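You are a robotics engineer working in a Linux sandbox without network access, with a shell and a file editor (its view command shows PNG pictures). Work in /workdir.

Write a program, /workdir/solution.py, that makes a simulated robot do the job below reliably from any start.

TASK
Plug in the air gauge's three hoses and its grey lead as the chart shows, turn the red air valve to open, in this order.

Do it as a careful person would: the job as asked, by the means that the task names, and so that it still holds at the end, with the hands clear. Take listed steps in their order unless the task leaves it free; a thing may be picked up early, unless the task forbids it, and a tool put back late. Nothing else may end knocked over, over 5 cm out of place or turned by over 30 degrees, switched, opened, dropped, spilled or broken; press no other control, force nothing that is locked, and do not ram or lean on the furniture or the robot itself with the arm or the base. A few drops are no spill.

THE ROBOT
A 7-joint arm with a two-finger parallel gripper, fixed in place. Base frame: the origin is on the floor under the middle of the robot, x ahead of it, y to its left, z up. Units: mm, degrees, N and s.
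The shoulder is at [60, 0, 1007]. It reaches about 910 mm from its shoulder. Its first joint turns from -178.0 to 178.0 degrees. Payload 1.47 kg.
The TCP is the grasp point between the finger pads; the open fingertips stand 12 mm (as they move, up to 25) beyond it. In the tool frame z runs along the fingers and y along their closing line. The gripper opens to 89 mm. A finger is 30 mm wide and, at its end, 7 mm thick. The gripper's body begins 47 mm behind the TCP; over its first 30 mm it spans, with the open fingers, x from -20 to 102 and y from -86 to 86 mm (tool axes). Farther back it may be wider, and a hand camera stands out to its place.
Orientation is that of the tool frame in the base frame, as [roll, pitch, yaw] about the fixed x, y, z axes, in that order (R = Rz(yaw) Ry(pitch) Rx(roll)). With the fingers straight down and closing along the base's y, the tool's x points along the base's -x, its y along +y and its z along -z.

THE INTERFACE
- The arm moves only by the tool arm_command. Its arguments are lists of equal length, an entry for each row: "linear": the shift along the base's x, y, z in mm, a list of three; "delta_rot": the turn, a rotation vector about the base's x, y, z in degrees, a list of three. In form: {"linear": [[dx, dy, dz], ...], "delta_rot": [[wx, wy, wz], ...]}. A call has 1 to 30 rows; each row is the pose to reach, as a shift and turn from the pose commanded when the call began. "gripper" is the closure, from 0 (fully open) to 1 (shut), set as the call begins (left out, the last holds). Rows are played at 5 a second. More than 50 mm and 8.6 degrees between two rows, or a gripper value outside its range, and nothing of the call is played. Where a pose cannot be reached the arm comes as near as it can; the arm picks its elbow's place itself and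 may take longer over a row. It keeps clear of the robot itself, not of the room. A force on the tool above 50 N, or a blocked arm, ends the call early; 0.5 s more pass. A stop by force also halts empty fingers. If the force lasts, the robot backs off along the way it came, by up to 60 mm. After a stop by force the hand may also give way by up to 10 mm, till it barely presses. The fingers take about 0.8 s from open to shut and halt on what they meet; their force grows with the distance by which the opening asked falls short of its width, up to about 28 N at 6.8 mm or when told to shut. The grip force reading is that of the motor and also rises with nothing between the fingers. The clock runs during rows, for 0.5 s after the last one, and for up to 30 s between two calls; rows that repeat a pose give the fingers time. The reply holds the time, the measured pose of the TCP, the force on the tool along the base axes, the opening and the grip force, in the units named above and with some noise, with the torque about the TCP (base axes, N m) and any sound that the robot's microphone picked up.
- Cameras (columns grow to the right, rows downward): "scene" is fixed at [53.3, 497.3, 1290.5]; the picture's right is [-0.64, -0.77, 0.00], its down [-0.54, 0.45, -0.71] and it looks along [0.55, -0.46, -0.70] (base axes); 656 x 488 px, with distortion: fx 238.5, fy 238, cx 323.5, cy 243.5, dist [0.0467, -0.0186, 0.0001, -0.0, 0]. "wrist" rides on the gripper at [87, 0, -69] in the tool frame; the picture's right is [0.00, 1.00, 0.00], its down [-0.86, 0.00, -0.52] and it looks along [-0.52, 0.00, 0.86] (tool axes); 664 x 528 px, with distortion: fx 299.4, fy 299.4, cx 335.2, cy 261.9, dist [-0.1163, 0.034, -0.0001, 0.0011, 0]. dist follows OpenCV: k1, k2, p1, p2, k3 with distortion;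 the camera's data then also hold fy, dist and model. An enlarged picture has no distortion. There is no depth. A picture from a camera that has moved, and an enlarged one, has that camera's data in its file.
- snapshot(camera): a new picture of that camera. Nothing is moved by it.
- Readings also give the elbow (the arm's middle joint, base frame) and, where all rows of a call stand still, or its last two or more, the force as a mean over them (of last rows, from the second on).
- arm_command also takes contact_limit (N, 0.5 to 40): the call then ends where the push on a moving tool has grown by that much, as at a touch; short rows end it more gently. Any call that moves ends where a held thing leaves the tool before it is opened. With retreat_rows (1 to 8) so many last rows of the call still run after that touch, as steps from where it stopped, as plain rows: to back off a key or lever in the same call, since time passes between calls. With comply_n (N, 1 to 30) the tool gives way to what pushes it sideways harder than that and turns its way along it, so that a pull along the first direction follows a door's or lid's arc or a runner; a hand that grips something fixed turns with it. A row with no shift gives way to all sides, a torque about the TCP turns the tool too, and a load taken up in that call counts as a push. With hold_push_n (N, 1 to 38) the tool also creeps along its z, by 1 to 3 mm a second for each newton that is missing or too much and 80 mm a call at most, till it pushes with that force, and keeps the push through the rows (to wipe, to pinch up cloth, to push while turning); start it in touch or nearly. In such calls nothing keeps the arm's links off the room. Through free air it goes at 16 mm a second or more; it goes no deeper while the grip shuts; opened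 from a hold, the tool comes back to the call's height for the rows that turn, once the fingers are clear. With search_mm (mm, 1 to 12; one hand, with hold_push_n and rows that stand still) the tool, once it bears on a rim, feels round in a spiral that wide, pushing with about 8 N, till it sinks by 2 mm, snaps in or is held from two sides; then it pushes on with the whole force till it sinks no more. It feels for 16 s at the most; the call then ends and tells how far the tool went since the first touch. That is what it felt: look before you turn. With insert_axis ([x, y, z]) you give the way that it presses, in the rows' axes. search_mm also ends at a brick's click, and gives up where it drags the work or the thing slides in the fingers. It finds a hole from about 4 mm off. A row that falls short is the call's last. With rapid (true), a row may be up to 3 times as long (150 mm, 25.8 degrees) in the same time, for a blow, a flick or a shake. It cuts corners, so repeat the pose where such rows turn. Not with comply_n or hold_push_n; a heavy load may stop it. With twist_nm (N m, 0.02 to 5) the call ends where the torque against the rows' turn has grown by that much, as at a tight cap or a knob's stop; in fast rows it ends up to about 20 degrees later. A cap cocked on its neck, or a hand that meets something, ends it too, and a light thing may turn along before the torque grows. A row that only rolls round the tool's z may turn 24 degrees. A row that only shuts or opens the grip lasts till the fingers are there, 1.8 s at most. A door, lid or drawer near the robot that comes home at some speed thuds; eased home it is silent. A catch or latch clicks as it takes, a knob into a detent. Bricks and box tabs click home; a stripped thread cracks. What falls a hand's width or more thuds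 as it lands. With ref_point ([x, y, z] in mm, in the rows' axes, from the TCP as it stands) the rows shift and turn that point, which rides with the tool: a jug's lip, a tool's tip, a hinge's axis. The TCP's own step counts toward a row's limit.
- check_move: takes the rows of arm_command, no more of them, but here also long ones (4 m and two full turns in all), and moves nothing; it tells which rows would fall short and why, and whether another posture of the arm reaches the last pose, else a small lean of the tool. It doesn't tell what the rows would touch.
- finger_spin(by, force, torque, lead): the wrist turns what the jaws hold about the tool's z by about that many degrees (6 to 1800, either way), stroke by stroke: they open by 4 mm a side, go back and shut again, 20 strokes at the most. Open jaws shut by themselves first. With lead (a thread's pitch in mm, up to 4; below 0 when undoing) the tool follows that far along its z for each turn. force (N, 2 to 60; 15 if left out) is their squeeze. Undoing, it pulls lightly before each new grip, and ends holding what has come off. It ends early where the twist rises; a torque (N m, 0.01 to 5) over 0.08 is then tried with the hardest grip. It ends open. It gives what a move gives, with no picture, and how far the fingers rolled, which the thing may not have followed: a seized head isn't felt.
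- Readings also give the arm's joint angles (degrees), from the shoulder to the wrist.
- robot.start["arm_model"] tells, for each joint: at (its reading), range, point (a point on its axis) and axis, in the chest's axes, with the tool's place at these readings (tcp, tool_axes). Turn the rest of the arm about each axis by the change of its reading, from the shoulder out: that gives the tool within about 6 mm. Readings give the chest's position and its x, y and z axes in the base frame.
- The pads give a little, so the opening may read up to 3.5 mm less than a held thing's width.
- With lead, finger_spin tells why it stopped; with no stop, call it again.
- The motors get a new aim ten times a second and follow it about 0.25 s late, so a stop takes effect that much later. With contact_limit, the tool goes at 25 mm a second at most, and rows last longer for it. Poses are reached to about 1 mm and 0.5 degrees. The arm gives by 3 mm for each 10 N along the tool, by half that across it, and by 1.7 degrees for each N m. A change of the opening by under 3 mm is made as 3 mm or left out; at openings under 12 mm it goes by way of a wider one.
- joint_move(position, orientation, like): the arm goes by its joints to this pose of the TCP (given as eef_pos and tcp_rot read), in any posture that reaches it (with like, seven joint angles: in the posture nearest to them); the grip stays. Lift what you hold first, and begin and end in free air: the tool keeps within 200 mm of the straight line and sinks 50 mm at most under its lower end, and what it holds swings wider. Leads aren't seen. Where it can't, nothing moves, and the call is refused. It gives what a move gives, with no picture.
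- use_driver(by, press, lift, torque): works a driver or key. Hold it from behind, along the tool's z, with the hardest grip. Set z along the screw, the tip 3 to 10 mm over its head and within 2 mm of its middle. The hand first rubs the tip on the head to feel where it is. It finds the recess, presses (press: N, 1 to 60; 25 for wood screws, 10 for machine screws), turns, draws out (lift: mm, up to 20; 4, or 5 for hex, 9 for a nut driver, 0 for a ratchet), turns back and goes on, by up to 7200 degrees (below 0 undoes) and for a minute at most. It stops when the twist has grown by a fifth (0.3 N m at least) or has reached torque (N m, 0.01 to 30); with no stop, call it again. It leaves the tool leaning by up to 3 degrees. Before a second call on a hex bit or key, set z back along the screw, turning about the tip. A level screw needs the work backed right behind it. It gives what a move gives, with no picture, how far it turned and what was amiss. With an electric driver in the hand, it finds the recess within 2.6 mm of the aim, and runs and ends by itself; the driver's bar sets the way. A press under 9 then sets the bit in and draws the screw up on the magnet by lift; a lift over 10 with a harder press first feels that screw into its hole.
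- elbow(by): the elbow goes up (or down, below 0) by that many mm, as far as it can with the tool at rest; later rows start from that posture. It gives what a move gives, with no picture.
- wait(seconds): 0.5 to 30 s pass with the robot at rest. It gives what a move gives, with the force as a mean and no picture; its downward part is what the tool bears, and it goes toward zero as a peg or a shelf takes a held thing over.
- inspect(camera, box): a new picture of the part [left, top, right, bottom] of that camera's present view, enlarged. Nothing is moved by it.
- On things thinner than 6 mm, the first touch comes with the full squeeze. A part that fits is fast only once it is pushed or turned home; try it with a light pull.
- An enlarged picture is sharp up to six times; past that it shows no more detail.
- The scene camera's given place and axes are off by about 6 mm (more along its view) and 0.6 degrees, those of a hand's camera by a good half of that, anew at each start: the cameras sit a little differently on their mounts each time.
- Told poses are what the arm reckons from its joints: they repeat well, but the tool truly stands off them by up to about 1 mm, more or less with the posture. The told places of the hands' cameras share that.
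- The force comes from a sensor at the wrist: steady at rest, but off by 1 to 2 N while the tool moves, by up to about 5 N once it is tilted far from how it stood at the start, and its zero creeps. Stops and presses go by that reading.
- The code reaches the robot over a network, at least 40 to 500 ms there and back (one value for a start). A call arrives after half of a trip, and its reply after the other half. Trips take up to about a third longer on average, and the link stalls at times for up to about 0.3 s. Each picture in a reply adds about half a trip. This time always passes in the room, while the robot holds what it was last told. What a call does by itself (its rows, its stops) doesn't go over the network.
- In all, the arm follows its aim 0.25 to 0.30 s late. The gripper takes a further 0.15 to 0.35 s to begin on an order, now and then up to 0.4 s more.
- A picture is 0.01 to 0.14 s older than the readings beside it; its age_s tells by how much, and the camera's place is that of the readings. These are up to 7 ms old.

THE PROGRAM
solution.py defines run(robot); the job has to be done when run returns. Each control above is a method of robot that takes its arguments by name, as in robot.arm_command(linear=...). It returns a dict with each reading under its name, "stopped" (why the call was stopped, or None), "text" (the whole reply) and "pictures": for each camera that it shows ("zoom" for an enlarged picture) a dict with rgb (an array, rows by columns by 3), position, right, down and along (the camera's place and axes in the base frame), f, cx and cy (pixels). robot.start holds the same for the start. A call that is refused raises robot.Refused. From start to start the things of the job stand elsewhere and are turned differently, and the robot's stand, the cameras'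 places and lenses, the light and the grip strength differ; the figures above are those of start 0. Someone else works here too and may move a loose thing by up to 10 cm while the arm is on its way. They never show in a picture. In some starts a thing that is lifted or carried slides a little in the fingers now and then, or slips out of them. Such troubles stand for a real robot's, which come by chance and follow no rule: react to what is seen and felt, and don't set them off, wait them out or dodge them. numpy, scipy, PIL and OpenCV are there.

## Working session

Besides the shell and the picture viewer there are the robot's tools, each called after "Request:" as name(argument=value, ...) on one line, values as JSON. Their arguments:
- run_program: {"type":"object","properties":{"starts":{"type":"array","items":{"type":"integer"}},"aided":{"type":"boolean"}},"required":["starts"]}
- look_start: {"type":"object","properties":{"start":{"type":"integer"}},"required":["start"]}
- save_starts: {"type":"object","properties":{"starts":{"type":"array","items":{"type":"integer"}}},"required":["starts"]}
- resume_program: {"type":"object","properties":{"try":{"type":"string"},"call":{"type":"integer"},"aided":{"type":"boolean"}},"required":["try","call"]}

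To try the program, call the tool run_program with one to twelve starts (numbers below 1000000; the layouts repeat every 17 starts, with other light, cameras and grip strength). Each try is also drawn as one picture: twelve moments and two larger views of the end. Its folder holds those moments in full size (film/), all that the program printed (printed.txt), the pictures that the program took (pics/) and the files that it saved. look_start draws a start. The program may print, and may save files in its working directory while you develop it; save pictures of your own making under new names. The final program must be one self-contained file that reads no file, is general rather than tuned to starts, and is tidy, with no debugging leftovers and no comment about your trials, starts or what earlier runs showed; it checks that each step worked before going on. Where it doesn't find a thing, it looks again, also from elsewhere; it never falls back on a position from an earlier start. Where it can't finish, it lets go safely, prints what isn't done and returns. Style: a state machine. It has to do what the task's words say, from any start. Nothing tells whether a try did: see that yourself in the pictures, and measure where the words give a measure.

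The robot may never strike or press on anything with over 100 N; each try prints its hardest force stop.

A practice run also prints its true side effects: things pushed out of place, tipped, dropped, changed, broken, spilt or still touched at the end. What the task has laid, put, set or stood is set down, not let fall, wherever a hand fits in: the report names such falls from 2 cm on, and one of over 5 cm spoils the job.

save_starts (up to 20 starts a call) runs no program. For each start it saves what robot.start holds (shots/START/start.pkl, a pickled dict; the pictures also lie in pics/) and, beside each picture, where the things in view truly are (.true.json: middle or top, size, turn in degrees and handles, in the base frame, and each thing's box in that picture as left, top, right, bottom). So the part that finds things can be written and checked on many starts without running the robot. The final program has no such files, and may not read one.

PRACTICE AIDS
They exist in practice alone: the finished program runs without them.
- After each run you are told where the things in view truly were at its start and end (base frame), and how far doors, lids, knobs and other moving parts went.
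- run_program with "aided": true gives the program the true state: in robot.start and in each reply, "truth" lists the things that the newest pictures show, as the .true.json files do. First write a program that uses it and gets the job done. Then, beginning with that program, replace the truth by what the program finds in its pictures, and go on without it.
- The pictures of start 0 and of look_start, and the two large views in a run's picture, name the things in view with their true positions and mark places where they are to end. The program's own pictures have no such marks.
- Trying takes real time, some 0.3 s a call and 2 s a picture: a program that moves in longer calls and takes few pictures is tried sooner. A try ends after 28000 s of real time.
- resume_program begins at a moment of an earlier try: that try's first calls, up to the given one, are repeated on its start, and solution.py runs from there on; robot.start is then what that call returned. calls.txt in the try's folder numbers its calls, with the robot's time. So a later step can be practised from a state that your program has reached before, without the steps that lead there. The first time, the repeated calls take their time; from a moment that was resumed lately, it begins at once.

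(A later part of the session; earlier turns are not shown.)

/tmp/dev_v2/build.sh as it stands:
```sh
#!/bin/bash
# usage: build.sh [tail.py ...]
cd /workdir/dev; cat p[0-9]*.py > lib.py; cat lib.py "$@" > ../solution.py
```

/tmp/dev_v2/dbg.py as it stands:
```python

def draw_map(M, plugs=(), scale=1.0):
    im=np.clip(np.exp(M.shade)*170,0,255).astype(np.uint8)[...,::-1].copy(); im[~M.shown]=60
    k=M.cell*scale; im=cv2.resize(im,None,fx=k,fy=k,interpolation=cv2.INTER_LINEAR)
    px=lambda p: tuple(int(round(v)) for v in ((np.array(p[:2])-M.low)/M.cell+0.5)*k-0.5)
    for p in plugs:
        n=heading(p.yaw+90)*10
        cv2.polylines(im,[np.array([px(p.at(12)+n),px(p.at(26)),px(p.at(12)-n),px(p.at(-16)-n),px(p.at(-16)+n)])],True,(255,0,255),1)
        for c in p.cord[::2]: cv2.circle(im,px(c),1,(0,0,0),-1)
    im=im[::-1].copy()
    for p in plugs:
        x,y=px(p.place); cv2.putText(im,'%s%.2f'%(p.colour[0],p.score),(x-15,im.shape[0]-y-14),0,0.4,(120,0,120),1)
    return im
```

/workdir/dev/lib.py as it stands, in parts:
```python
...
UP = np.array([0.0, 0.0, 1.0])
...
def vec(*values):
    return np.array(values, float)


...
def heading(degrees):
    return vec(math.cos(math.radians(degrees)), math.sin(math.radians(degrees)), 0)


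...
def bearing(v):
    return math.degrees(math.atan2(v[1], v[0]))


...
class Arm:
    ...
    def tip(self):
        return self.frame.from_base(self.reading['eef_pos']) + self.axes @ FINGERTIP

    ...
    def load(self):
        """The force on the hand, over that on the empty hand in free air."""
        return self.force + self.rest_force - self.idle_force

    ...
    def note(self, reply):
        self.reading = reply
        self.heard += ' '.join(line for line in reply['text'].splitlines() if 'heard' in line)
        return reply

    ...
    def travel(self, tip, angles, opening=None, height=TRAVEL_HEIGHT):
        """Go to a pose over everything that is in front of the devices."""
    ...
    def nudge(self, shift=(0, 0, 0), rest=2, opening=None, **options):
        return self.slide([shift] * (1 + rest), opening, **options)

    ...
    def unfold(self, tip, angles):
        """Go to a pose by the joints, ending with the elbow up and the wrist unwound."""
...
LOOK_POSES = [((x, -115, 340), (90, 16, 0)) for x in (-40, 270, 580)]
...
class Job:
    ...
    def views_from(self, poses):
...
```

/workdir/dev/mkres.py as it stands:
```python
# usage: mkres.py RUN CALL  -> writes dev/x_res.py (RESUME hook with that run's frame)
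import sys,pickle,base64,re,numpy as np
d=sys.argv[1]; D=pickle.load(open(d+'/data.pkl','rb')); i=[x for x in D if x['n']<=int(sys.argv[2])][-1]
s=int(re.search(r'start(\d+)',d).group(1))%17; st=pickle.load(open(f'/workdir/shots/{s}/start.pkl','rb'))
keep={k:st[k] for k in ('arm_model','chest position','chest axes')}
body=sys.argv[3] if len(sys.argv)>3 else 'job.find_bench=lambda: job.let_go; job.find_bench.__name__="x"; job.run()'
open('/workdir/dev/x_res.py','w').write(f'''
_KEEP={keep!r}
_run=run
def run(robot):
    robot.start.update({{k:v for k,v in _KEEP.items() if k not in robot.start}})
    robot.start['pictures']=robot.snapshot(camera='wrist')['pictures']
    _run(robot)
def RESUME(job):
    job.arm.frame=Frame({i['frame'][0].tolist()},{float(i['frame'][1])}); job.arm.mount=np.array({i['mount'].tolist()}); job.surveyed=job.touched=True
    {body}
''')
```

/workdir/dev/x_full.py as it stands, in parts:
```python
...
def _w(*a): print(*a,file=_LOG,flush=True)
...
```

```bash
cd /workdir && cat dev/p1_geom.py dev/p6_plan.py
```

```text
"""Connect the air gauge as its chart shows, then open the air valve.

Lengths are in mm and angles in degrees.  The bench frame has its origin on the
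bench top under the supply's socket, x to the right along the row of devices,
y from their fronts backwards and z up.
"""
import collections
import itertools
import math

import cv2
import numpy as np
from scipy import ndimage
from scipy.optimize import least_squares, minimize
from scipy.spatial.transform import Rotation

UP = np.array([0.0, 0.0, 1.0])


# ---------------------------------------------------------------- geometry

def vec(*values):
    return np.array(values, float)


def turn(axis, degrees):
    return Rotation.from_euler(axis, degrees, degrees=True).as_matrix()


def from_rotvec(degrees):
    return Rotation.from_rotvec(degrees, degrees=True).as_matrix()


def to_rotvec(matrix):
    return Rotation.from_matrix(matrix).as_rotvec(degrees=True)


def heading(degrees):
    return vec(math.cos(math.radians(degrees)), math.sin(math.radians(degrees)), 0)


def headings(degrees):
    return np.c_[np.cos(np.radians(degrees)), np.sin(np.radians(degrees)), np.zeros(len(degrees))]


def span(v):
    """Level length of a vector, or of each of many."""
    return np.hypot(v[..., 0], v[..., 1])


def bearing(v):
    return math.degrees(math.atan2(v[1], v[0]))


def wrap(degrees):
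    return (degrees + 180.0) % 360.0 - 180.0


def attitude(yaw, pitch=0.0, roll=0.0):
    """Tool axes with the camera's side towards yaw.  Pitch points the fingers that
    way; roll, about the level line along yaw, points them to its left."""
    return turn('z', yaw) @ turn('x', roll) @ turn('y', -pitch) @ np.diag([1.0, -1.0, -1.0])


def grid(*axes):
    return np.stack(np.meshgrid(*axes, indexing='ij'), -1).reshape(-1, len(axes)).astype(float)


class Frame:
    """An upright frame placed in the robot's base frame."""

    def __init__(self, origin=(0, 0, 0), yaw=0.0):
        self.origin, self.yaw, self.axes = np.array(origin, float), yaw, turn('z', yaw)

    def to_base(self, p):
        return np.asarray(p, float) @ self.axes.T + self.origin

    def from_base(self, p):
        return (np.asarray(p, float) - self.origin) @ self.axes


class View:
    """A picture with its camera, placed in a frame and corrected for its mount."""

    def __init__(self, picture, frame=None, mount=None):
        frame = frame or Frame()
        mount = np.zeros(6) if mount is None else mount
        self.picture, self.rgb = picture, picture['rgb']
        axes = np.array([picture['right'], picture['down'], picture['along']], float).T
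        self.place = frame.from_base(np.asarray(picture['position']) + axes @ mount[:3])
        self.axes = frame.axes.T @ axes @ from_rotvec(mount[3:])
        self.focal = vec(picture['f'], picture.get('fy', picture['f']))
        self.centre = vec(picture['cx'], picture['cy'])
        self.dist = np.array(picture.get('dist', np.zeros(5)), float)

    def project(self, points):
        """Pixels of points; far outside the picture for those that it cannot show."""
        c = (np.asarray(points, float) - self.place) @ self.axes
        depth = np.maximum(c[..., 2], 1e-3)
        x, y = c[..., 0] / depth, c[..., 1] / depth
        hidden = x * x + y * y > 3.5
        x, y = np.where(hidden, 0, x), np.where(hidden, 0, y)
        k1, k2, p1, p2, k3 = self.dist
        r2 = x * x + y * y
        radial = 1 + r2 * (k1 + r2 * (k2 + r2 * k3))
        pixels = np.stack([x * radial + 2 * p1 * x * y + p2 * (r2 + 2 * x * x),
                           y * radial + p1 * (r2 + 2 * y * y) + 2 * p2 * x * y], -1)
        return np.where(hidden[..., None], -1e4, pixels * self.focal + self.centre)

    def rays(self, pixels):
        matrix = np.array([[self.focal[0], 0, self.centre[0]],
                           [0, self.focal[1], self.centre[1]], [0, 0, 1]])
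        flat = cv2.undistortPointsIter(np.array(pixels, float).reshape(-1, 1, 2), matrix, self.dist,
                                       None, None, (3, 30, 1e-8)).reshape(-1, 2)
        return np.c_[flat, np.ones(len(flat))] @ self.axes.T

    def on_plane(self, pixels, axis, level):
        rays = self.rays(pixels)
        return self.place + rays * ((level - self.place[axis]) / rays[:, axis])[:, None]

    def shows(self, points, border=0):
        u, v = np.moveaxis(self.project(points), -1, 0)
        rows, columns = self.rgb.shape[:2]
        return (u >= border) & (v >= border) & (u <= columns - 1 - border) & (v <= rows - 1 - border)

    def sample(self, image, points):
        """The image's values at a rows x columns array of points; 0 outside."""
        pixels = self.project(points).astype(np.float32)
        return cv2.remap(image, pixels[..., 0], pixels[..., 1], cv2.INTER_LINEAR)

    def outline(self, points):
        """Mask of the convex body with these corners."""
        mask = np.zeros(self.rgb.shape[:2], np.uint8)
        pixels = self.project(points)
        pixels = pixels[pixels[:, 0] > -9e3]
        if len(pixels) > 2:
            cv2.fillConvexPoly(mask, cv2.convexHull(np.round(pixels * 8).astype(np.int32)), 1, shift=3)
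        return mask > 0


def sheet(origin, across, down, columns, rows):
    """A rows x columns array of points on a plane."""
    return (np.asarray(origin, float) + np.arange(columns)[None, :, None] * np.asarray(across, float)
            + np.arange(rows)[:, None, None] * np.asarray(down, float))


def ramp(x, low, high):
    return np.clip((x - low) / (high - low), 0, 1).astype(np.float32)


def over(x, limit, scale):
    """By how many times the scale x exceeds a limit."""
    return np.maximum(x - limit, 0) / scale


def blur(image, sigma):
    return cv2.GaussianBlur(np.asarray(image, np.float32), (0, 0), sigma)


# ---------------------------------------------------------------- planning grasps

def hand_points(opening):
    """Points on the hand's outside, in the tool's axes from between the fingertips."""
    parts = [grid(np.linspace(-16, 16, 5), (side * (opening / 2 + out),), (-height,))
             for side in (1, -1) for height, out in ((0, 7), (12, 14), (27, 14), (42, 14))]
    parts += [grid((-8, 0, 8), (side * (opening / 2 + out),), (-height,))
              for side in (1, -1) for height, out in ((45, 21), (52, 29), (58, 36), (63, 44), (68, 52), (78, 52))]
    parts.append(grid(np.linspace(-22, 28, 5), np.linspace(-53, 53, 9), (-72, -100)))
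    parts += [grid((x,), (-13, 0, 13), (-height,)) for x, height in ((96, 92), (108, 112), (75, 105), (50, 125))]
    parts.append(grid((-58, -40), (-18, 0, 18), (-105,)))
    return np.vstack(parts)


def clearance(points, plugged=()):
    """Distance of each point from the devices and the plugs that stand out of them."""
    boxes = np.vstack([BOXES] + [(SOCKETS[s] - 9, SOCKETS[s] + 9, -55, 0, SOCKET_HEIGHT + 9) for s in plugged])
    x, y, z = np.moveaxis(np.asarray(points, float)[..., None], -2, 0)
    gaps = np.stack([np.maximum(boxes[:, 0] - x, x - boxes[:, 1]),
                     np.maximum(boxes[:, 2] - y, y - boxes[:, 3]), z - boxes[:, 4]])
    return (np.linalg.norm(np.maximum(gaps, 0), axis=0) + np.minimum(gaps.max(0), 0)).min(-1)


def corner_drop(axes, opening):
    """How far the fingers' lowest corner lies under the point between their tips."""
    return 15 * abs(axes[2, 0]) + (opening / 2 + 7) * abs(axes[2, 1])


class Grasp:
    """A hold on a plug, or on its cord so far (arc) behind its boot, from the bench."""

    def __init__(self, plug, arc, point, angles, opening, clutter, cost):
        self.plug, self.arc, self.point, self.angles = plug, arc, point, angles
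        self.opening, self.clutter, self.cost = opening, clutter, cost
        self.axes = attitude(*angles)
        down = self.axes[:, 2]
        self.tip = point + down * (corner_drop(self.axes, opening) - point[2]) / down[2]

    def moved(self, point, yaw):
        return Grasp(self.plug, self.arc, point, vec(yaw, *self.angles[1:]), self.opening, self.clutter, self.cost)


def follow_hand(grasp, shifts, turns):
    """Where the plug, the way that it points and the cord behind the hand come to lie after each of some
    moves.  Near the hand they move with it; farther along the cord, the plug is trailed or pushed."""
    plug, hands = grasp.plug, grasp.point + shifts
    length = span(plug.place - grasp.point)
    pointing = bearing(plug.place - grasp.point) if grasp.arc else plug.yaw
    pushed = np.maximum(shifts @ heading(pointing), 0)[:, None] * heading(pointing)
    trailing = plug.place + pushed - hands
    trailing *= length / np.maximum(span(trailing), 1)[:, None]
    stiff = float(np.interp(grasp.arc, (50, 130, 190, 270), (1, 0.9, 0.6, 0.2)))
    places = hands + stiff * length * headings(pointing + turns) + (1 - stiff) * trailing
    return places, plug.yaw + stiff * turns, hands - 90 * headings(pointing + turns)


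class Planner:
    """Chooses grasps and moves from a map of the bench top, away from where holds have failed."""

    def __init__(self, arm, bench, plugged, bad_holds=()):
        self.arm, self.bench, self.plugged, self.bad_holds = arm, bench, plugged, bad_holds
        self.anything = np.max(list(bench.paints.values()), 0)
        self.others = {colour: np.max([bench.paints[c] for c in WIRING if c != colour], 0) for colour in WIRING}

    def clutter(self, colour, point, yaw, thickness, opening, aside=0.0):
        """Area in mm2 of whatever else lies under the fingers or between them."""
        along, across = grid(np.arange(-17, 18, 2), np.arange(-opening / 2 - 8, opening / 2 + 8.1, 1) + aside).T
        points = point + along[:, None] * heading(yaw) + across[:, None] * heading(yaw + 90)
        beside = np.abs(across) > thickness / 2 + 2.5
        weight = np.where(np.abs(across - aside) > opening / 2 - 1, 1.0, 0.5) * (points[:, 1] > self.bench.edge + 3)
        found = np.where(beside, self.bench.read(self.anything, points), self.bench.read(self.others[colour], points))
        return 2 * float((ramp(found, 0.3, 0.7) * weight).sum())

    def fits(self, grasp):
        outward = bearing(grasp.tip - self.arm.shoulder)
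        return (abs(grasp.angles[0] - outward) < 152 and self.arm.spare_reach(grasp.tip, grasp.axes) > 10
                and all(span(grasp.point - place) > radius for place, radius in self.bad_holds)
                and clearance(grasp.tip + hand_points(grasp.opening) @ grasp.axes.T, self.plugged).min() > 3)

    def first_fitting(self, grasps):
        return next((g for g in sorted(grasps, key=lambda g: g.cost) if self.fits(g)), None)

    def body_grasps(self, plug, offsets, flips, pitches, rolls):
        for offset, opening, aside in itertools.product(offsets, (28, 23), (0, -3, 3)):
            if not plug.score or abs(aside) > opening / 2 - 10:
                continue
            clutter = self.clutter(plug.colour, plug.at(offset), plug.yaw, 17, opening, aside)
            point = plug.at(offset) + aside * heading(plug.yaw + 90)
            for flip, pitch, roll in itertools.product(flips, pitches, rolls):
                cost = (clutter / 10 + (28 - opening) / 10 + abs(aside) / 6 + abs(offset + 7) / 10
                        + abs(pitch - 9) / 6 + (roll / 9) ** 2)
                angles = vec(self.arm.unwind(plug.yaw + flip, point), pitch, roll)
                yield Grasp(plug, 0, point, angles, opening, clutter, cost)

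    def cord_grasps(self, plug, turning):
        aloft = [seat(socket) for socket in WIRING[plug.colour] if socket in self.plugged]
        shown = self.bench.read(self.bench.paints[plug.colour], plug.cord) > 0.4
        for k in range(4, len(plug.cord) - 3, 2):
            point, yaw = plug.cord[k], bearing(plug.cord[k - 2] - plug.cord[k + 2])
            if (not shown[k - 1:k + 2].any() or point[1] < self.bench.edge + 10
                    or any(np.linalg.norm(point - place) < 135 for place in aloft)):
                continue
            clutter = self.clutter(plug.colour, point, yaw, 7, 18)
            for flip, pitch, roll in itertools.product((0, 180), (0, 8), (0, -5, 5, -9, 9)):
                angles = vec(self.arm.unwind(yaw + flip, point), pitch, roll)
                cost = (1 + clutter / 10 + k * CORD_STEP / 70 + pitch / 8 + (roll / 6) ** 2
                        + abs(angles[0] + turning - bearing(point - self.arm.shoulder)) / 300)
                yield Grasp(plug, k * CORD_STEP, point, angles, 18, clutter, cost)

    def grasp_to_plug_in(self, plug, tolerated):
        """A hold with the pin towards the camera and the fingers clear of the body's front."""
        grasps = self.body_grasps(plug, (-7, -10), (0,), (9, 14), (0, -5, 5, -9, 9, -13, 13))
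        return self.first_fitting(g for g in grasps if g.clutter < tolerated and abs(g.angles[0] - plug.yaw) < 1)

    def grasp_to_shift(self, plug, turning=0):
        """Any hold by which a plug can be moved, best one that leaves the wrist room for this turn."""
        grasps = itertools.chain(self.body_grasps(plug, (-7, 3, 12), (0, 180), (0, 9, 18), (0, -9, 9, -16, 16)),
                                 self.cord_grasps(plug, turning))
        return self.first_fitting(g for g in grasps if g.clutter < 150)

    def bare_spot(self):
        """A place on the bench top, in front of the devices, that is far from every cord."""
        room = ndimage.distance_transform_edt((self.anything < 0.4) & self.bench.shown) * self.bench.cell
        spots = grid(np.arange(0, 450, 10), np.arange(-200, -79, 10), (0,))
        return spots[np.argmax(np.minimum(self.bench.read(room, spots), 60) - np.abs(spots[:, 0] - 250) / 20)]

    def shift_for(self, grasp, far_end, errand):
        """Shift and turn of the hand that leave the plug where it is easy to take.  The errand gives the cost
        of the plug's places and of how far the hand draws away from the cord's far end."""
        plug, arm = grasp.plug, self.arm
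        moves = grid(np.arange(-300, 301, 12), np.arange(-160, 161, 16), (0, -20, 20, -40, 40, -70, 70))
        shifts, turns = np.c_[moves[:, :2], np.zeros(len(moves))], moves[:, 2]
        hands = grasp.point + shifts
        places, yaws, tails = follow_hand(grasp, shifts, turns)
        drawn = span(hands - far_end) - span(grasp.point - far_end)

        def outward(points):
            return np.degrees(np.arctan2(*(points - arm.shoulder).T[1::-1]))

        effort = np.abs(shifts @ heading(grasp.angles[0] + 90)) / 120 + span(shifts) / 200 + np.abs(turns) / 70
        room = clearance(places, self.plugged)
        walls = (over(-room, -60, 3) + over(-room, -95, 35) + over(places[:, 1], -50, 40)
                 + over(-clearance(hands, self.plugged), -min(70, clearance(grasp.point, self.plugged)), 1)
                 + over(-clearance(tails), -15, 10))
        edges = over(self.bench.edge + 100 - places[:, 1], 0, 40) + over(-places[:, 0], 330, 4)
        for points, margin in ((places, 55), (hands, 35), (tails, 10)):
            edges += over(self.bench.edge + margin - points[:, 1], 0, 4)
        reach = (over(span(places - arm.shoulder), arm.stretch + 30, 8) + over(-span(places - arm.shoulder), -320, 10)
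                 + over(span(hands - arm.shoulder), arm.stretch + 60, 1) + over(np.abs(yaws - outward(places)), 135, 5)
                 + over(np.abs(grasp.angles[0] + turns - outward(hands)), 150, 1))
        reach += sum(over(-span(places - place), -radius - 15, 5) for place, radius in self.bad_holds)
        if any(end in self.plugged for end in WIRING[plug.colour]):
            reach += over(drawn, max(CORD_LENGTH - grasp.arc - 40 - span(grasp.point - far_end), 0), 2)
        crowding = self.crowding(grasp, places, yaws, hands, tails)
        best = np.argmin(effort + walls + edges + reach + crowding + errand(places, drawn))
        return shifts[best], turns[best]

    def crowding(self, grasp, places, yaws, hands, tails):
        """Cost of laying a plug and its cord on others, and of dragging the plug against them."""
        plug = grasp.plug
        crowd = blur(self.others[plug.colour], 9 / self.bench.cell)
        cost = 8 * sum(self.bench.read(crowd, places + along * headings(yaws)) for along in (-25, -7, 12))
        cost += sum(self.bench.read(crowd, hands + part * (tails - hands)) for part in (0, 0.3, 0.6, 0.9, 1.2))
        if grasp.arc > 55:
            lengths = np.maximum(span(places - plug.place), 1)[:, None]
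            ways = (places - plug.place) / lengths
            met = np.max([self.bench.read(crowd, plug.place + (12 + part * (lengths - 12)) * ways)
                          for part in np.linspace(0, 1, 12)], 0)
            cost += met + (14 * met + (0 if plug.score else 2)) * (ways @ heading(plug.yaw + 90)) ** 2
        return cost
```

```bash
cd /workdir && cat dev/p2_bench.py dev/p3_survey.py dev/p4_plugs.py
```

```text
# ---------------------------------------------------------------- the gauge's make

SOCKETS = {'supply OUT': 0.0, 'ring gauge IN': 100.0, 'readout AIR': 192.5, 'readout A': 247.5,
           'readout KEY': 302.5, 'readout B': 357.5, 'bore gauge IN': 450.0, 'palm button IN': 550.0}
WIRING = {                  # the chart: each cord's two sockets, from left to right
    'blue': ('supply OUT', 'readout AIR'), 'red': ('ring gauge IN', 'readout A'),
    'yellow': ('readout B', 'bore gauge IN'), 'grey': ('readout KEY', 'palm button IN')}
SOCKET_HEIGHT = 40.0
VALVE = vec(0, 98, 89)
VALVE_OPEN = 135.0          # bearing of the lever when it points to OPEN
BOXES = np.array([          # x from, x to, y from, y to, top
    [-38, 38, 0, 131, 73], [-26, 26, 72, 124, 92], [59, 141, 0, 81, 73], [62, 138, 4, 80, 95],
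    [162, 389, 0, 133, 73], [178, 367, 66, 150, 125], [178, 367, 80, 160, 190],
    [409, 491, 0, 81, 73], [438, 462, 29, 53, 126], [514, 586, 0, 71, 73], [522, 578, 8, 64, 92]], float)
MARKS = {                   # points on the devices' tops, by their colour
    'blue': [(-22, 14, 72), (22, 14, 72), (0, 36, 72), (-27, 120, 72), (28, 88, 72)],
    'red': [(0, 98, 88)],
    'dark': [(100, 42, 90), (419, 10, 72), (481, 10, 72), (419, 70, 72), (481, 70, 72)],
    'pale': [(180, 20, 72), (230, 35, 72), (275, 20, 72), (320, 35, 72), (370, 20, 72)],
    'green': [(550, 36, 90), (538, 36, 88), (562, 36, 88), (550, 24, 88), (550, 48, 88)],
    'yellow': [(521, 6, 70), (579, 6, 70), (521, 64, 70), (579, 64, 70)]}


# ---------------------------------------------------------------- finding the row

def paint_maps(rgb):
    """How well each pixel fits each of the devices' paints, from 0 to 1."""
    image = blur(rgb, 0.7) + 6
    red, green, blue = np.moveaxis(np.log(image), -1, 0)
    light = image.mean(2) / np.percentile(image.mean(2), 70)
    plain = 1 - ramp(np.log(image.max(2) / image.min(2)), 0.25, 0.45)
    return {'blue': ramp(blue - red, 0.3, 0.6) * ramp(blue - green, 0.1, 0.25),
            'red': ramp(red - green, 0.45, 0.75),
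            'green': ramp(green - red, 0.2, 0.45) * ramp(green - blue, 0.1, 0.3),
            'yellow': ramp(green - blue, 0.5, 0.85) * (1 - ramp(red - green, 0.35, 0.55)),
            'dark': (1 - ramp(light, 0.5, 0.75)) * plain,
            'pale': ramp(light, 0.55, 0.8) * plain}


def find_row(pictures):
    """The bench frame that puts the devices' paints where the pictures show them,
    and how well it does so, from 0 to 1."""
    views = [View(picture) for picture in pictures]
    paints = [paint_maps(view.rgb) for view in views]
    cell, reach = 10.0, 150

    def overhead(level):
        plane = sheet((-reach * cell, -reach * cell, level), (cell, 0, 0), (0, cell, 0), 2 * reach, 2 * reach)
        return {name: blur(np.max([view.sample(maps[name], plane) for view, maps in zip(views, paints)], 0), 1.0)
                for name in MARKS}

    guesses = []
    for top in range(660, 841, 40):
        maps = overhead(top + 78)
        for yaw in range(0, 360, 3):
            score = 0
            for name, marks in MARKS.items():
                shifts = np.round(np.array(marks) @ turn('z', yaw).T / cell).astype(int) + reach // 2
                score = score + sum(maps[name][j:j + reach, i:i + reach] for i, j, _ in shifts) / len(marks)
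            j, i = np.unravel_index(np.argmax(score), score.shape)
            guesses.append((score[j, i], ((i - reach // 2) * cell, (j - reach // 2) * cell, top, yaw)))

    def misfit(place, smooth):
        frame, total = Frame(place[:3], place[3]), 0.0
        for name, marks in MARKS.items():
            points = frame.to_base(marks)[None]
            seen = np.array([view.sample(maps[name], points)[0] for view, maps in zip(views, smooth)])
            total += 0.7 * seen.max(0).mean() + 0.3 * seen.mean()
        return -total / len(MARKS)

    smooth = [{name: 0.5 * (blur(image, 1.0) + blur(image, 4.0)) for name, image in maps.items()} for maps in paints]
    fits = [minimize(misfit, guess, args=(smooth,), method='Nelder-Mead', options={
        'initial_simplex': np.vstack([guess, guess + np.diag([12, 12, 20, 2])]), 'xatol': 0.5, 'fatol': 1e-3})
        for _, guess in sorted(guesses, reverse=True)[:4]]
    best = min(fits, key=lambda fit: fit.fun).x
    return Frame(best[:3], wrap(best[3])), -misfit(best, paints)


def find_lever(view):
    """Bearing (0 to 180) of the valve's red lever; None if it does not show."""
    plane = sheet(VALVE - (40, 40, 0), (0.5, 0, 0), (0, 0.5, 0), 161, 161)
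    red = view.sample(paint_maps(view.rgb)['red'], plane) > 0.5
    points = plane[ndimage.binary_fill_holes(ndimage.binary_closing(red, iterations=4))][:, :2]
    if len(points) < 1500:
        return None
    spreads, ways = np.linalg.eigh(np.cov(points.T))
    return bearing(ways[:, 1]) % 180 if spreads[1] > 2 * spreads[0] else None

# ---------------------------------------------------------------- sockets and camera

FINGERS_IN_VIEW = np.array([(-120, 300), (-112, 42), (-160, 42), (-235, 135), (-400, 215), (-400, 300)])


def unhidden(view):
    """The part of a wrist picture that the hand leaves free."""
    mask = np.ones(view.rgb.shape[:2], np.uint8)
    if view.picture.get('opening', 89) < 80:
        mask[round(view.centre[1]) + 22:] = 0
    for side in (1, -1):
        cv2.fillPoly(mask, [np.round(FINGERS_IN_VIEW * (side, 1) + view.centre).astype(np.int32)], 0)
    mask[-32:] = 0
    return mask


def disc_mean(image, inner, outer):
    steps = np.arange(-math.ceil(outer), math.ceil(outer) + 1)
    radius = np.hypot(*np.meshgrid(steps, steps))
    kernel = ramp(outer - radius, -0.5, 0.5) * (ramp(radius - inner, -0.5, 0.5) if inner else 1)
    return cv2.filter2D(image, -1, kernel / kernel.sum(), borderType=cv2.BORDER_REPLICATE)


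def peak(score):
    """Column and row of the maximum to a fraction of a cell; None on the rim."""
    row, column = np.unravel_index(np.argmax(score), score.shape)
    if not (0 < row < score.shape[0] - 1 and 0 < column < score.shape[1] - 1):
        return None
    offsets = [(after - before) / (2 * (2 * top - before - after) + 1e-9)
               for before, top, after in (score[row, column - 1:column + 2], score[row - 1:row + 2, column])]
    return vec(column, row) + offsets


def spot_sockets(view, slack):
    """Pixels of the sockets, dark holes in brass nuts, that lie within slack of their places."""
    cell, left, high = 0.5, -60.0, 90.0
    face = sheet((left, 0, high), (cell, 0, 0), (0, 0, -cell), 1340, 200)
    free = cv2.erode(view.sample(unhidden(view), face), np.ones((37, 37), np.uint8)) > 0
    red, _, blue = np.moveaxis(view.sample(view.rgb.astype(np.float32), face) + 8, -1, 0)
    nut = disc_mean(red, 5.2 / cell, 7.6 / cell)
    hole = (nut - disc_mean(red, 0, 3.6 / cell)) / nut
    brass = disc_mean((red - blue) / (red + blue), 5.2 / cell, 7.6 / cell)
    score = np.clip(hole, 0, 1) * ramp(brass, 0.1, 0.3) * free

    def window(x, shift, half):
        column, row = np.round(vec(x - left, high - SOCKET_HEIGHT) / cell + shift).astype(int)
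        return slice(row - half, row + half + 1), slice(column - half, column + half + 1)

    half = round(slack / cell)
    joint = sum(ndimage.maximum_filter(score, 7)[window(x, 0, half)] for x in SOCKETS.values())
    shift = np.array(np.unravel_index(np.argmax(blur(joint, 2)), joint.shape)[::-1]) - half
    found = {}
    for name, x in SOCKETS.items():
        rows, columns = window(x, shift, 14)
        sight = view.place - vec(x, 0, SOCKET_HEIGHT)
        at = peak(score[rows, columns])
        if at is not None and score[rows, columns].max() > 0.22 and -sight[1] > 0.4 * np.linalg.norm(sight):
            column, row = at + (columns.start, rows.start)
            if free[int(row) - 2:int(row) + 3, int(column) - 2:int(column) + 3].all():
                found[name] = view.project(vec(left + column * cell, 0, high - row * cell))
    return found


def fit_bench(pictures, frame, mount, slack, top=None):
    """Bench frame and camera mount that put the sockets where all pictures show them.
    Also gives the number of sightings that agree within 2 pixels."""
    seen = [(picture, spot_sockets(View(picture, frame, mount), slack)) for picture in pictures]
    seen = [(picture, np.array([(SOCKETS[name], 0, SOCKET_HEIGHT) for name in found]), np.array(list(found.values())))
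            for picture, found in seen if found]
    if len(seen) < 3:
        return frame, mount, 0

    def offsets(guess):
        return np.vstack([View(picture, Frame(guess[:3], guess[3]), guess[4:]).project(places) - pixels
                          for picture, places, pixels in seen])

    def misfit(guess):
        touch = [] if top is None else [(guess[2] - top) / 0.4]
        return np.r_[offsets(guess).ravel(), guess[4:7] / 5, guess[7:] / 0.6, touch]

    best = least_squares(misfit, np.r_[frame.origin, frame.yaw, mount], loss='soft_l1').x
    return Frame(best[:3], best[3]), best[4:], int((np.linalg.norm(offsets(best), axis=1) < 2).sum())

# ---------------------------------------------------------------- plugs and cords

PLUG_AXIS = 7.35        # height of a lying plug's axis
PLUG_WIDTHS = 13.0, 18.3    # as the gripper may read them
PIN_TIP, BODY_FRONT, BODY_BACK, BOOT_BACK = 26.0, 12.0, -16.0, -26.0    # from the plug's middle
CORD_LENGTH = 420.0
CORD_STEP = 6.0


class Plug:
    """A plug: its middle, the way that its pin points and the run of its cord.
    One that has not been seen, only inferred from its cord, has no score."""

    def __init__(self, colour, place, yaw, score=0.0):
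        self.colour, self.place, self.yaw, self.score = colour, vec(*place[:2], PLUG_AXIS), yaw, score
        self.cord = np.zeros((0, 3))

    def at(self, along):
        return self.place + along * heading(self.yaw)

    def uncurled(self, socket):
        """This plug, with its yaw so counted that turning it to the socket puts no curl in its cord."""
        away = 180 if socket == WIRING[self.colour][0] else 0
        self.yaw = away + wrap(self.yaw - away)
        return self

    def far_end(self):
        """The other plug, as it would lie if the cord ran straight on from where it is lost to view."""
        yaw = bearing(self.cord[-1] - self.cord[-4])
        unseen = np.arange(1, CORD_LENGTH / CORD_STEP - len(self.cord) + 2)[:, None] * CORD_STEP * heading(yaw)
        cord = np.vstack([self.cord, self.cord[-1] + unseen])[::-1]
        plug = Plug(self.colour, cord[0] - BOOT_BACK * heading(yaw), yaw)
        plug.cord = cord
        return plug


def tint(view, points):
    """Logarithm of the colour at the points."""
    return np.log(view.sample(view.rgb.astype(np.float32), points) + 5)


def cord_paints(shade):
    """How well each cell fits each cord's colour and the plugs' black boots, given
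    the logarithm of its colour over that of the bare bench."""
    red, green, blue = np.moveaxis(shade, -1, 0)
    cool, light = blue - red, shade.mean(-1)
    paints = {'blue': ramp(cool, 0.35, 0.8),
              'red': ramp(red - green, 0.3, 0.75),
              'yellow': ramp(green - blue, 0.3, 0.8) * (1 - ramp(red - green, 0.35, 0.6)),
              'boot': ramp(-shade.max(-1), 0.55, 1.0)}
    near_blue = cv2.dilate(ramp(cool, 0.3, 0.45), np.ones((5, 5), np.uint8))
    paints['grey'] = ramp(cool, 0.04, 0.11) * (1 - near_blue) * (1 - paints['boot']) * (1 - ramp(light, 0.0, 0.15))
    return paints


def body_corners(place, yaw, back=BODY_BACK, front=BODY_FRONT, radius=8.5):
    ring = np.radians(np.arange(0, 360, 60))
    corners = [(along, radius * math.cos(a), radius * math.sin(a)) for along in (back, front) for a in ring]
    return place + np.array(corners) @ turn('z', yaw).T


def seat(socket):
    """Middle of a plug that is home in this socket."""
    return vec(SOCKETS[socket], -BODY_FRONT, SOCKET_HEIGHT)


class BenchMap:
    """What lies at one level over the bench top, pieced together from the nearest of some views."""

    def __init__(self, views, low, high, cell, plugged=(), level=PLUG_AXIS):
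        self.low, self.cell = np.array(low, float), cell
        columns, rows = np.ceil((np.array(high) - self.low) / cell).astype(int)
        plane = sheet((*low, level), (cell, 0, 0), (0, cell, 0), columns, rows)
        shade, nearest = np.zeros((rows, columns, 3), np.float32), np.full((rows, columns), np.inf)
        for view in views:
            free = unhidden(view)
            for x0, x1, y0, y1, top in BOXES:
                free[view.outline(grid((x0, x1), (y0, y1), (level, top)))] = 0
            for socket in plugged:
                free[view.outline(body_corners(seat(socket), 90, BOOT_BACK - 6, radius=12))] = 0
            shown = view.sample(free, plane) > 0
            distance = np.where(shown, np.linalg.norm(plane - view.place, axis=-1), np.inf)
            if shown.any():
                own = tint(view, plane)
                own -= np.median(own[distance <= np.percentile(distance[shown], 40)], axis=0)
                better = distance < nearest
                shade[better], nearest[better] = own[better], distance[better]
        self.shown = np.isfinite(nearest)
        bare = (np.abs(shade[..., 2] - shade[..., 0]) < 0.07) & (np.abs(shade.mean(2)) < 0.5) & self.shown
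        beyond = np.flatnonzero((bare.sum(1) < 0.35 * self.shown.sum(1)) & (plane[:, 0, 1] < -180))
        self.edge = plane[beyond.max(), 0, 1] if len(beyond) else low[1]
        coarse = np.clip(cv2.resize(shade, None, fx=cell / 3, fy=cell / 3, interpolation=cv2.INTER_AREA), -0.5, 0.3)
        ground = cv2.medianBlur(np.uint8((coarse - coarse.mean(2, keepdims=True)) * 200 + 128.5), 21)
        ground = cv2.resize((ground.astype(np.float32) - 128) / 200, (columns, rows))
        self.shade = blur((shade - ground) * self.shown[..., None], 0.6 / cell)
        self.paints = {name: paint * self.shown for name, paint in cord_paints(self.shade).items()}

    def read(self, image, points):
        cells = (np.asarray(points)[..., :2] - self.low) / self.cell
        return ndimage.map_coordinates(image, [cells[..., 1], cells[..., 0]], order=1)

    def likeness(self, colour, poses):
        """How much each of the poses (x, y, yaw) looks like a plug of this colour."""
        cos, sin = np.cos(np.radians(poses[:, 2:])), np.sin(np.radians(poses[:, 2:]))

        def mean(paint, along, across):
            a, b = grid(along, across).T
            points = np.stack([poses[:, :1] + a * cos - b * sin, poses[:, 1:2] + a * sin + b * cos], -1)
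            return self.read(self.paints[paint], points).mean(1)

        body = np.linspace(-12, 10, 7)
        return (0.55 * mean(colour, body, (-7, -3.5, 0, 3.5, 7)) + 0.35 * mean('boot', (-23, -21, -19), (-2, 0, 2))
                + 0.1 * mean(colour, (-34, -30), (-1, 1)) - 0.25 * mean(colour, body, (-10.5, 10.5))
                - 0.15 * mean(colour, (14.5, 18), (-7, 7)) - 0.1 * mean(colour, (-22, -19), (-8, 8)))

    def plugs(self, colour):
        """What looks like a plug of this colour, the likeliest first."""
        blobs = disc_mean(self.paints[colour], 0, 8 / self.cell)
        found = []
        for _ in range(5):
            row, column = np.unravel_index(np.argmax(blobs), blobs.shape)
            if blobs[row, column] < 0.4:
                break
            cv2.circle(blobs, (int(column), int(row)), round(20 / self.cell), 0, -1)
            pose = vec(*(self.low + self.cell * vec(column, row)), 0)
            for shifts, turns in ((np.arange(-12, 13, 3), np.arange(-180, 180, 12)),
                                  (np.arange(-3, 3.1, 1), np.arange(-12, 13, 3)),
                                  (np.arange(-1, 1.1, 0.33), np.arange(-4, 4.1, 1))):
                poses = pose + grid(shifts, shifts, turns)
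                scores = self.likeness(colour, poses)
                pose = poses[scores > scores.max() - 0.004].mean(0) if len(turns) < 20 else poses[np.argmax(scores)]
            found.append(Plug(colour, pose[:2], wrap(pose[2]), scores.max()))
        distinct = []
        for plug in sorted(found, key=lambda p: -p.score):
            if plug.score > 0.45 and all(np.linalg.norm(plug.place - p.place) > 14 for p in distinct):
                plug.cord = self.trace(plug)
                distinct.append(plug)
        return distinct

    def seat_gap(self, socket, colour):
        """How far a plug of this colour stands out from home in the socket; None if there is none."""
        poses = vec(*seat(socket)[:2], 90) + grid(np.arange(-3, 3.1, 1), np.arange(-13, 4.1, 0.5), (-4, 0, 4))
        scores = self.likeness(colour, poses)
        if scores.max() < 0.5:
            return None
        return seat(socket)[1] - poses[scores > scores.max() - 0.01, 1].mean()

    def run_near(self, colour, point, yaw, within):
        """Where, and which way, a cord passes beside this point; None if it does not."""
        moves = grid(np.arange(-within, within + 0.1, 0.5), np.arange(-40, 41, 5))
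        points, ways = point + moves[:, :1] * heading(yaw + 90), headings(yaw + moves[:, 1])
        paint = blur(self.paints[colour], 2 / self.cell)
        fits = np.mean([self.read(paint, points + ahead * ways) for ahead in range(-15, 16, 5)], 0)
        best = np.argmax(fits - np.abs(moves) @ (0.005, 0.001))
        return (points[best], yaw + moves[best, 1]) if fits[best] > 0.25 else None

    def trace(self, plug):
        """Points along a plug's cord, as far as it can be followed."""
        paint = blur(self.paints[plug.colour], 1.5 / self.cell)
        paths, ways, totals = plug.at(BOOT_BACK)[None, None, :2], vec(plug.yaw + 180), vec(0)
        best, best_total = paths[0], 0.0
        bends = vec(-24, -12, -5, 0, 5, 12, 24)
        for _ in range(round(CORD_LENGTH / CORD_STEP) - 1):
            new_ways = (ways[:, None] + bends).ravel()
            parents = np.repeat(np.arange(len(ways)), len(bends))
            ends = paths[parents, -1] + CORD_STEP * headings(new_ways)[:, :2]
            gains = self.read(paint, ends) - 0.3 - np.tile((bends / 40) ** 2, len(ways))
            order = np.argsort(-(totals[parents] + gains))
            _, first = np.unique(np.round(np.c_[ends / 1.5, new_ways / 10][order]), axis=0, return_index=True)
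            keep = order[np.sort(first)[:80]]
            paths = np.concatenate([paths[parents[keep]], ends[keep, None]], 1)
            ways, totals = new_ways[keep], totals[parents[keep]] + gains[keep]
            if totals[0] > best_total:
                best, best_total = paths[0], totals[0]
            elif totals[0] < best_total - 3:
                break
        return np.c_[best, np.full(len(best), 2.5)]
```

```bash
cd /workdir && ls runs | tail -30; grep -n "look_at_valve" runs/018_start18/log.txt | head -3; n=$(grep -n "look_at_valve" runs/018_start18/log.txt | head -1 | cut -d: -f1); sed -n "$((n-8)),$((n+45))p" runs/018_start18/log.txt | cut -c1-190; python3 - <<'E'
import pickle,numpy as np
s=pickle.load(open('/workdir/shots/1/start.pkl','rb'))
m=s['arm_model']
for k,v in m.items(): print(k,np.round(np.array(v,float),2).tolist() if not isinstance(v,str) else v)
E
cat dev/frames.json
```

```text
014_start1
014_start3
014_start6
015_start0
015_start10
015_start13
015_start15
015_start4
015_start6
016_start0
017_start4
018_start11
018_start12
018_start14
018_start16
018_start18
018_start2
018_start20
018_start22
018_start7
018_start8
018_start9
019_start22
020_start22
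021_start22
022_start22
023_start22
024_start22
025_start22
026_start22
471:== look_at_valve
483:== look_at_valve
  #412 t640 [550.3 -19.2 35.0] [90.3 9.4 0.0] F [-0.4 0.0 0.3] w 28.5  J [11 -1 50 -53] 
  #413 t642 [549.7 -23.3 150.0] [90.3 9.4 0.0] F [-0.1 0.0 0.2] w 28.5  J [12 -0 64 -52] 
== look
  #414 t644 [580.1 -172.4 225.3] [90.1 15.8 0.2] F [-0.0 0.3 0.4] w 88.4  J [15 9 66 -70] 
  #416 t646 [269.8 -173.1 225.1] [90.0 16.2 -0.2] F [0.3 -0.2 0.3] w 88.4  J [21 28 59 -66] 
  #418 t650 [-39.7 -172.2 226.2] [89.9 16.0 0.1] F [0.2 0.0 0.3] w 88.4  J [24 22 64 -5] 
   edge -262.5 gaps [1.5 0.0 0.0 -0.2 0.5 1.5 0.8 2.6] {}
== choose
== look_at_valve
  #420 t651 [-39.8 -172.2 226.2] [89.9 16.0 0.1] F [0.1 0.0 0.3] w 88.4  J [24 22 64 -5] 
  #421 t653 [-0.6 46.0 148.4] [90.1 25.0 0.3] F [-0.4 0.2 0.2] w 39.6  J [36 6 18 -2] 
   lever 44.84559276599305
== turn_valve
  #423 t656 [0.8 97.4 104.9] [44.7 15.0 -0.3] F [-0.1 0.0 0.3] w 39.6  J [38 -35 45 76] 
  #424 t657 [0.7 97.4 105.0] [44.7 15.0 -0.3] F [-0.1 0.2 0.2] w 39.6  J [38 -35 45 76] 
  #425 t659 [0.0 97.9 80.9] [44.7 15.0 -0.3] F [0.1 0.1 0.2] w 39.6  J [36 -38 42 79] 
  #426 t662 [-0.1 98.0 81.1] [44.8 15.0 -0.4] F [-0.1 0.6 0.3] w 10.0  J [36 -38 42 79] 
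  #427 t667 [2.0 97.8 81.0] [135.1 14.8 0.5] F [1.7 -1.5 0.2] w 10.0  J [64 -35 39 -24] stopped in row 21: the torque grew by the amount asked; the 
  #428 t669 [2.0 97.8 81.0] [135.1 14.8 0.5] F [0.2 -0.4 -0.1] w 40.0  J [64 -35 39 -24] 
  #429 t670 [2.2 97.5 141.1] [135.1 14.9 0.5] F [0.0 -0.2 -0.0] w 40.0  J [72 -28 46 -27] 
== look_at_valve
  #430 t671 [1.6 97.6 149.5] [135.1 14.9 0.5] F [0.0 0.5 0.5] w 40.0  J [73 -27 48 -28] 
  #431 t673 [0.4 46.0 148.2] [90.4 24.9 -0.2] F [0.0 -0.2 0.2] w 40.0  J [114 -28 20 23] 
   lever 134.8347953193493
== look
  #433 t676 [100.0 -180.0 220.0] [89.8 10.0 -0.1] F [0.3 -0.2 0.2] w 40.0  J [143 -35 76 17] 
!! TROUBLE look it found no way there; nothing moved
== recover
== let_go
== look
  #434 t677 [99.9 -179.9 219.9] [89.8 9.8 -0.1] F [0.1 -0.1 -0.1] w 40.0  J [143 -35 76 17] 
!! TROUBLE look it found no way there; nothing moved
== recover
== let_go
== look
  #435 t678 [99.8 -179.9 219.8] [90.3 10.1 0.3] F [-0.1 -0.4 0.1] w 40.0  J [143 -35 76 16] 
!! TROUBLE look it found no way there; nothing moved
== recover
== let_go
== look
  #436 t679 [99.9 -179.9 219.9] [89.9 9.9 -0.1] F [-0.1 -0.0 0.2] w 40.0  J [143 -35 76 17] 
!! TROUBLE look it found no way there; nothing moved
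== recover
== let_go
== look
  #437 t680 [99.9 -179.9 219.9] [89.9 9.9 -0.1] F [0.1 -0.2 0.2] w 40.0  J [143 -35 76 17] 
!! TROUBLE look it found no way there; nothing moved
== recover
== let_go
== look
  #438 t681 [101.1 -179.8 221.0] [90.3 10.2 0.3] F [-0.1 0.1 0.1] w 40.0  J [143 -35 76 16] 
!! TROUBLE look it found no way there; nothing moved
== recover
== let_go
at [-60.53, -7.54, -1.78, 95.2, -0.17, 92.36, 117.68]
range [[-175.0, 175.0], [-116.0, 118.0], [-175.0, 175.0], [-3.0, 181.0], [-175.0, 175.0], [-95.0, 178.0], [-175.0, 175.0]]
point [[60.0, 0.0, 0.0], [60.0, 0.0, 0.0], [41.1, 33.5, 290.5], [65.3, -12.6, 297.4], [222.6, -313.0, 388.7], [222.6, -313.0, 388.7], [258.0, -380.2, 291.7]]
axis [[0.0, 0.0, 1.0], [0.87, 0.49, 0.0], [-0.06, 0.11, 0.99], [0.89, 0.46, 0.0], [0.46, -0.88, 0.04], [0.89, 0.46, 0.0], [0.0, 0.0, -1.0]]
slides [0.0, 0.0, 0.0, 0.0, 0.0, 0.0, 0.0]
tcp [258.1, -380.0, 141.9]
tool_axes [[-1.0, -0.0, -0.0], [-0.0, 1.0, 0.0], [0.0, 0.0, -1.0]]
{"0": [45, [381.84, 417.19]], "1": [0, [515.0, 25.0]], "2": [0, [515.0, 25.0]], "3": [45, [381.84, 417.19]], "4": [90, [25.0, 515.0]], "5": [45, [417.19, 452.55]], "6": [90, [25.0, 565.0]], "7": [45, [381.84, 417.19]], "8": [90, [75.0, 515.0]], "9": [90, [25.0, 565.0]], "10": [90, [25.0, 515.0]], "11": [0, [515.0, 25.0]], "12": [90, [75.0, 515.0]], "13": [90, [25.0, 565.0]], "14": [90, [75.0, 515.0]], "15": [90, [75.0, 515.0]], "16": [0, [515.0, 25.0]]}
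```

```bash
cd /workdir && sed -n '428,440p' runs/018_start18/calls.txt | cut -c1-120; cp dev/x_res.py dev/x_res_haul.py; python3 dev/mkres.py runs/018_start18 432 'DOIT(job)'; cat >> dev/x_res.py <<'E'
def DOIT(job):
    arm=job.arm; r=arm.robot
    arm.nudge()
    pose = vec(np.clip(arm.tip[0], 100, 300), -180, 220), (90, 10, 0)
    arm.travel(*pose)
    def un(p):
        try: arm.unfold(*p); _w('ok'); return True
        except r.Refused as e: _w('refused',e); return False
    un(pose)
    _w('elbow',arm.reading['elbow'])
    arm.note(r.elbow(by=200)); _w('elbow',arm.reading['elbow'],arm.reading['text'][:300])
    if not un(pose):
        out=bearing(arm.tip-arm.shoulder); p=(arm.shoulder*(1,1,0)+420*heading(out)+300*UP,(out,0,0))
        arm.travel(*p); _w('elbow',arm.reading['elbow'])
        arm.note(r.elbow(by=200)); _w('elbow',arm.reading['elbow'])
        un(p)
    job.views_from(LOOK_POSES)
E
dev/build.sh dbg.py x_full.py x_res.py
```

```text
428 668.9 s arm_command
429 670.1 s arm_command
430 671.1 s arm_command
431 673.4 s arm_command
432 673.4 s snapshot
433 675.7 s arm_command
434 676.8 s arm_command
435 677.9 s arm_command
436 679.0 s arm_command
437 680.1 s arm_command
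438 681.2 s arm_command
439 682.3 s arm_command
440 683.4 s arm_command
```

Request:
resume_program(try="018_start18", call=432)

```text
start 18: the program ran to its end; ended at 693 s after 15 calls; force stops 0; side effects: none; picture: runs/027_start18/film.png
truly, at the start (base frame, mm): blue hose middle [370.0, -171.0, 743.0]; blue hose plug middle [359.0, 63.0, 747.0], turned 3.0 degrees; blue hose plug middle [381.0, -405.0, 747.0], turned 3.0 degrees; red hose middle [424.0, -129.0, 743.0]; red hose plug middle [397.0, 104.0, 747.0], turned 6.0 degrees; red hose plug middle [449.0, -362.0, 747.0], turned 6.0 degrees; yellow hose middle [319.0, -400.0, 743.0]; yellow hose plug middle [309.0, -166.0, 747.0], turned 2.0 degrees; yellow hose plug middle [329.0, -634.0, 747.0], turned 2.0 degrees; grey lead middle [443.0, -470.0, 745.0]; grey lead plug middle [460.0, -238.0, 748.0], turned -12.0 degrees; grey lead plug middle [446.0, -704.0, 747.0], turned 1.0 degrees; red air valve middle [612.0, 26.0, 825.0], turned to 0.0 degrees (shut 0.0, open 90.0)
truly, at the end (base frame, mm): blue hose middle [386.0, -69.0, 761.0]; blue hose plug middle [502.0, 25.0, 780.0], turned -90.0 degrees; blue hose plug middle [503.0, -167.0, 780.0], turned 90.0 degrees; red hose middle [385.0, -147.0, 760.0]; red hose plug middle [503.0, -75.0, 780.0], turned -90.0 degrees; red hose plug middle [503.0, -222.0, 780.0], turned 90.0 degrees; yellow hose middle [380.0, -368.0, 762.0]; yellow hose plug middle [503.0, -332.0, 780.0], turned -89.0 degrees; yellow hose plug middle [503.0, -425.0, 780.0], turned 90.0 degrees; grey lead middle [396.0, -400.0, 759.0]; grey lead plug middle [503.0, -277.0, 780.0], turned -90.0 degrees; grey lead plug middle [503.0, -525.0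, 780.0], turned 90.0 degrees; red air valve middle [612.0, 24.0, 825.0], turned to 90.0 degrees (shut 0.0, open 90.0)
truly, parts that move: red air valve turns from 0 (shut) to 90 (open) degrees: 0 at the start, 0 to 90 on the way, 90 at the end
```

```bash
cd /workdir && cat runs/027_start18/log.txt | cut -c1-330
```

```text
  #1 t675 [0.4 46.2 148.3] [90.5 24.8 -0.2] F [0.2 0.0 -0.1] w 40.0  J [-112 10 114 141 -28 20 23] 
  #2 t677 [100.1 -179.6 220.6] [89.7 10.5 0.1] F [0.2 -0.1 0.1] w 40.0  J [-148 64 144 153 -35 76 17] 
refused it found no way there; nothing moved
elbow [-130.1, -155.9, 1175.2]
  #3 t678 [100.7 -180.1 219.6] [89.7 10.1 -0.0] F [0.0 0.2 0.0] w 40.0  J [-172 53 159 155 -17 66 -0] 
elbow [-137.8, -48.0, 1224.3] t: 678.4
eef_pos: [329.7, -75.7, 984.7]
tcp_rot: [180.0, -10.1, -0.2]
wrist_force: [0.2, 0.0, 0.0]
torque: [0.01, 0.02, -0.01]
width: 40.0
grasp_force: 0.1
joint angles: [-171.8, 52.7, 159.0, 155.1, -16.9, 66.1, -0.5]
elbow: [-137.8, -48.0, 1224.3]
out of reach, approached as far as the arm can: row
refused it found no way there; nothing moved
  #4 t680 [136.0 -49.2 300.6] [74.6 -0.1 0.1] F [-0.1 -0.2 0.6] w 40.0  J [-141 18 134 112 -13 80 11] 
elbow [42.2, -63.1, 1297.0]
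  #5 t681 [136.1 -49.3 300.5] [74.6 0.0 0.1] F [0.2 -0.0 0.0] w 40.0  J [-164 13 152 113 -6 79 5] 
elbow [46.0, -28.9, 1303.1]
  #6 t685 [137.0 -49.7 300.0] [74.6 0.0 0.2] F [0.5 0.2 -0.2] w 40.0  J [-15 -12 -0 113 0 78 -0] 
ok
  #7 t687 [-39.9 -173.3 225.3] [89.7 16.1 -0.1] F [0.2 -0.2 0.1] w 88.4  J [1 -56 13 159 9 60 6] 
  #9 t690 [270.4 -171.8 226.1] [89.8 15.8 0.0] F [0.1 -0.1 0.0] w 88.4  J [-13 -34 -30 144 -8 54 -37] 
  #11 t692 [579.9 -172.5 225.3] [90.5 15.8 0.1] F [0.1 -0.1 0.2] w 88.4  J [-32 33 -51 81 42 77 -89] 
```

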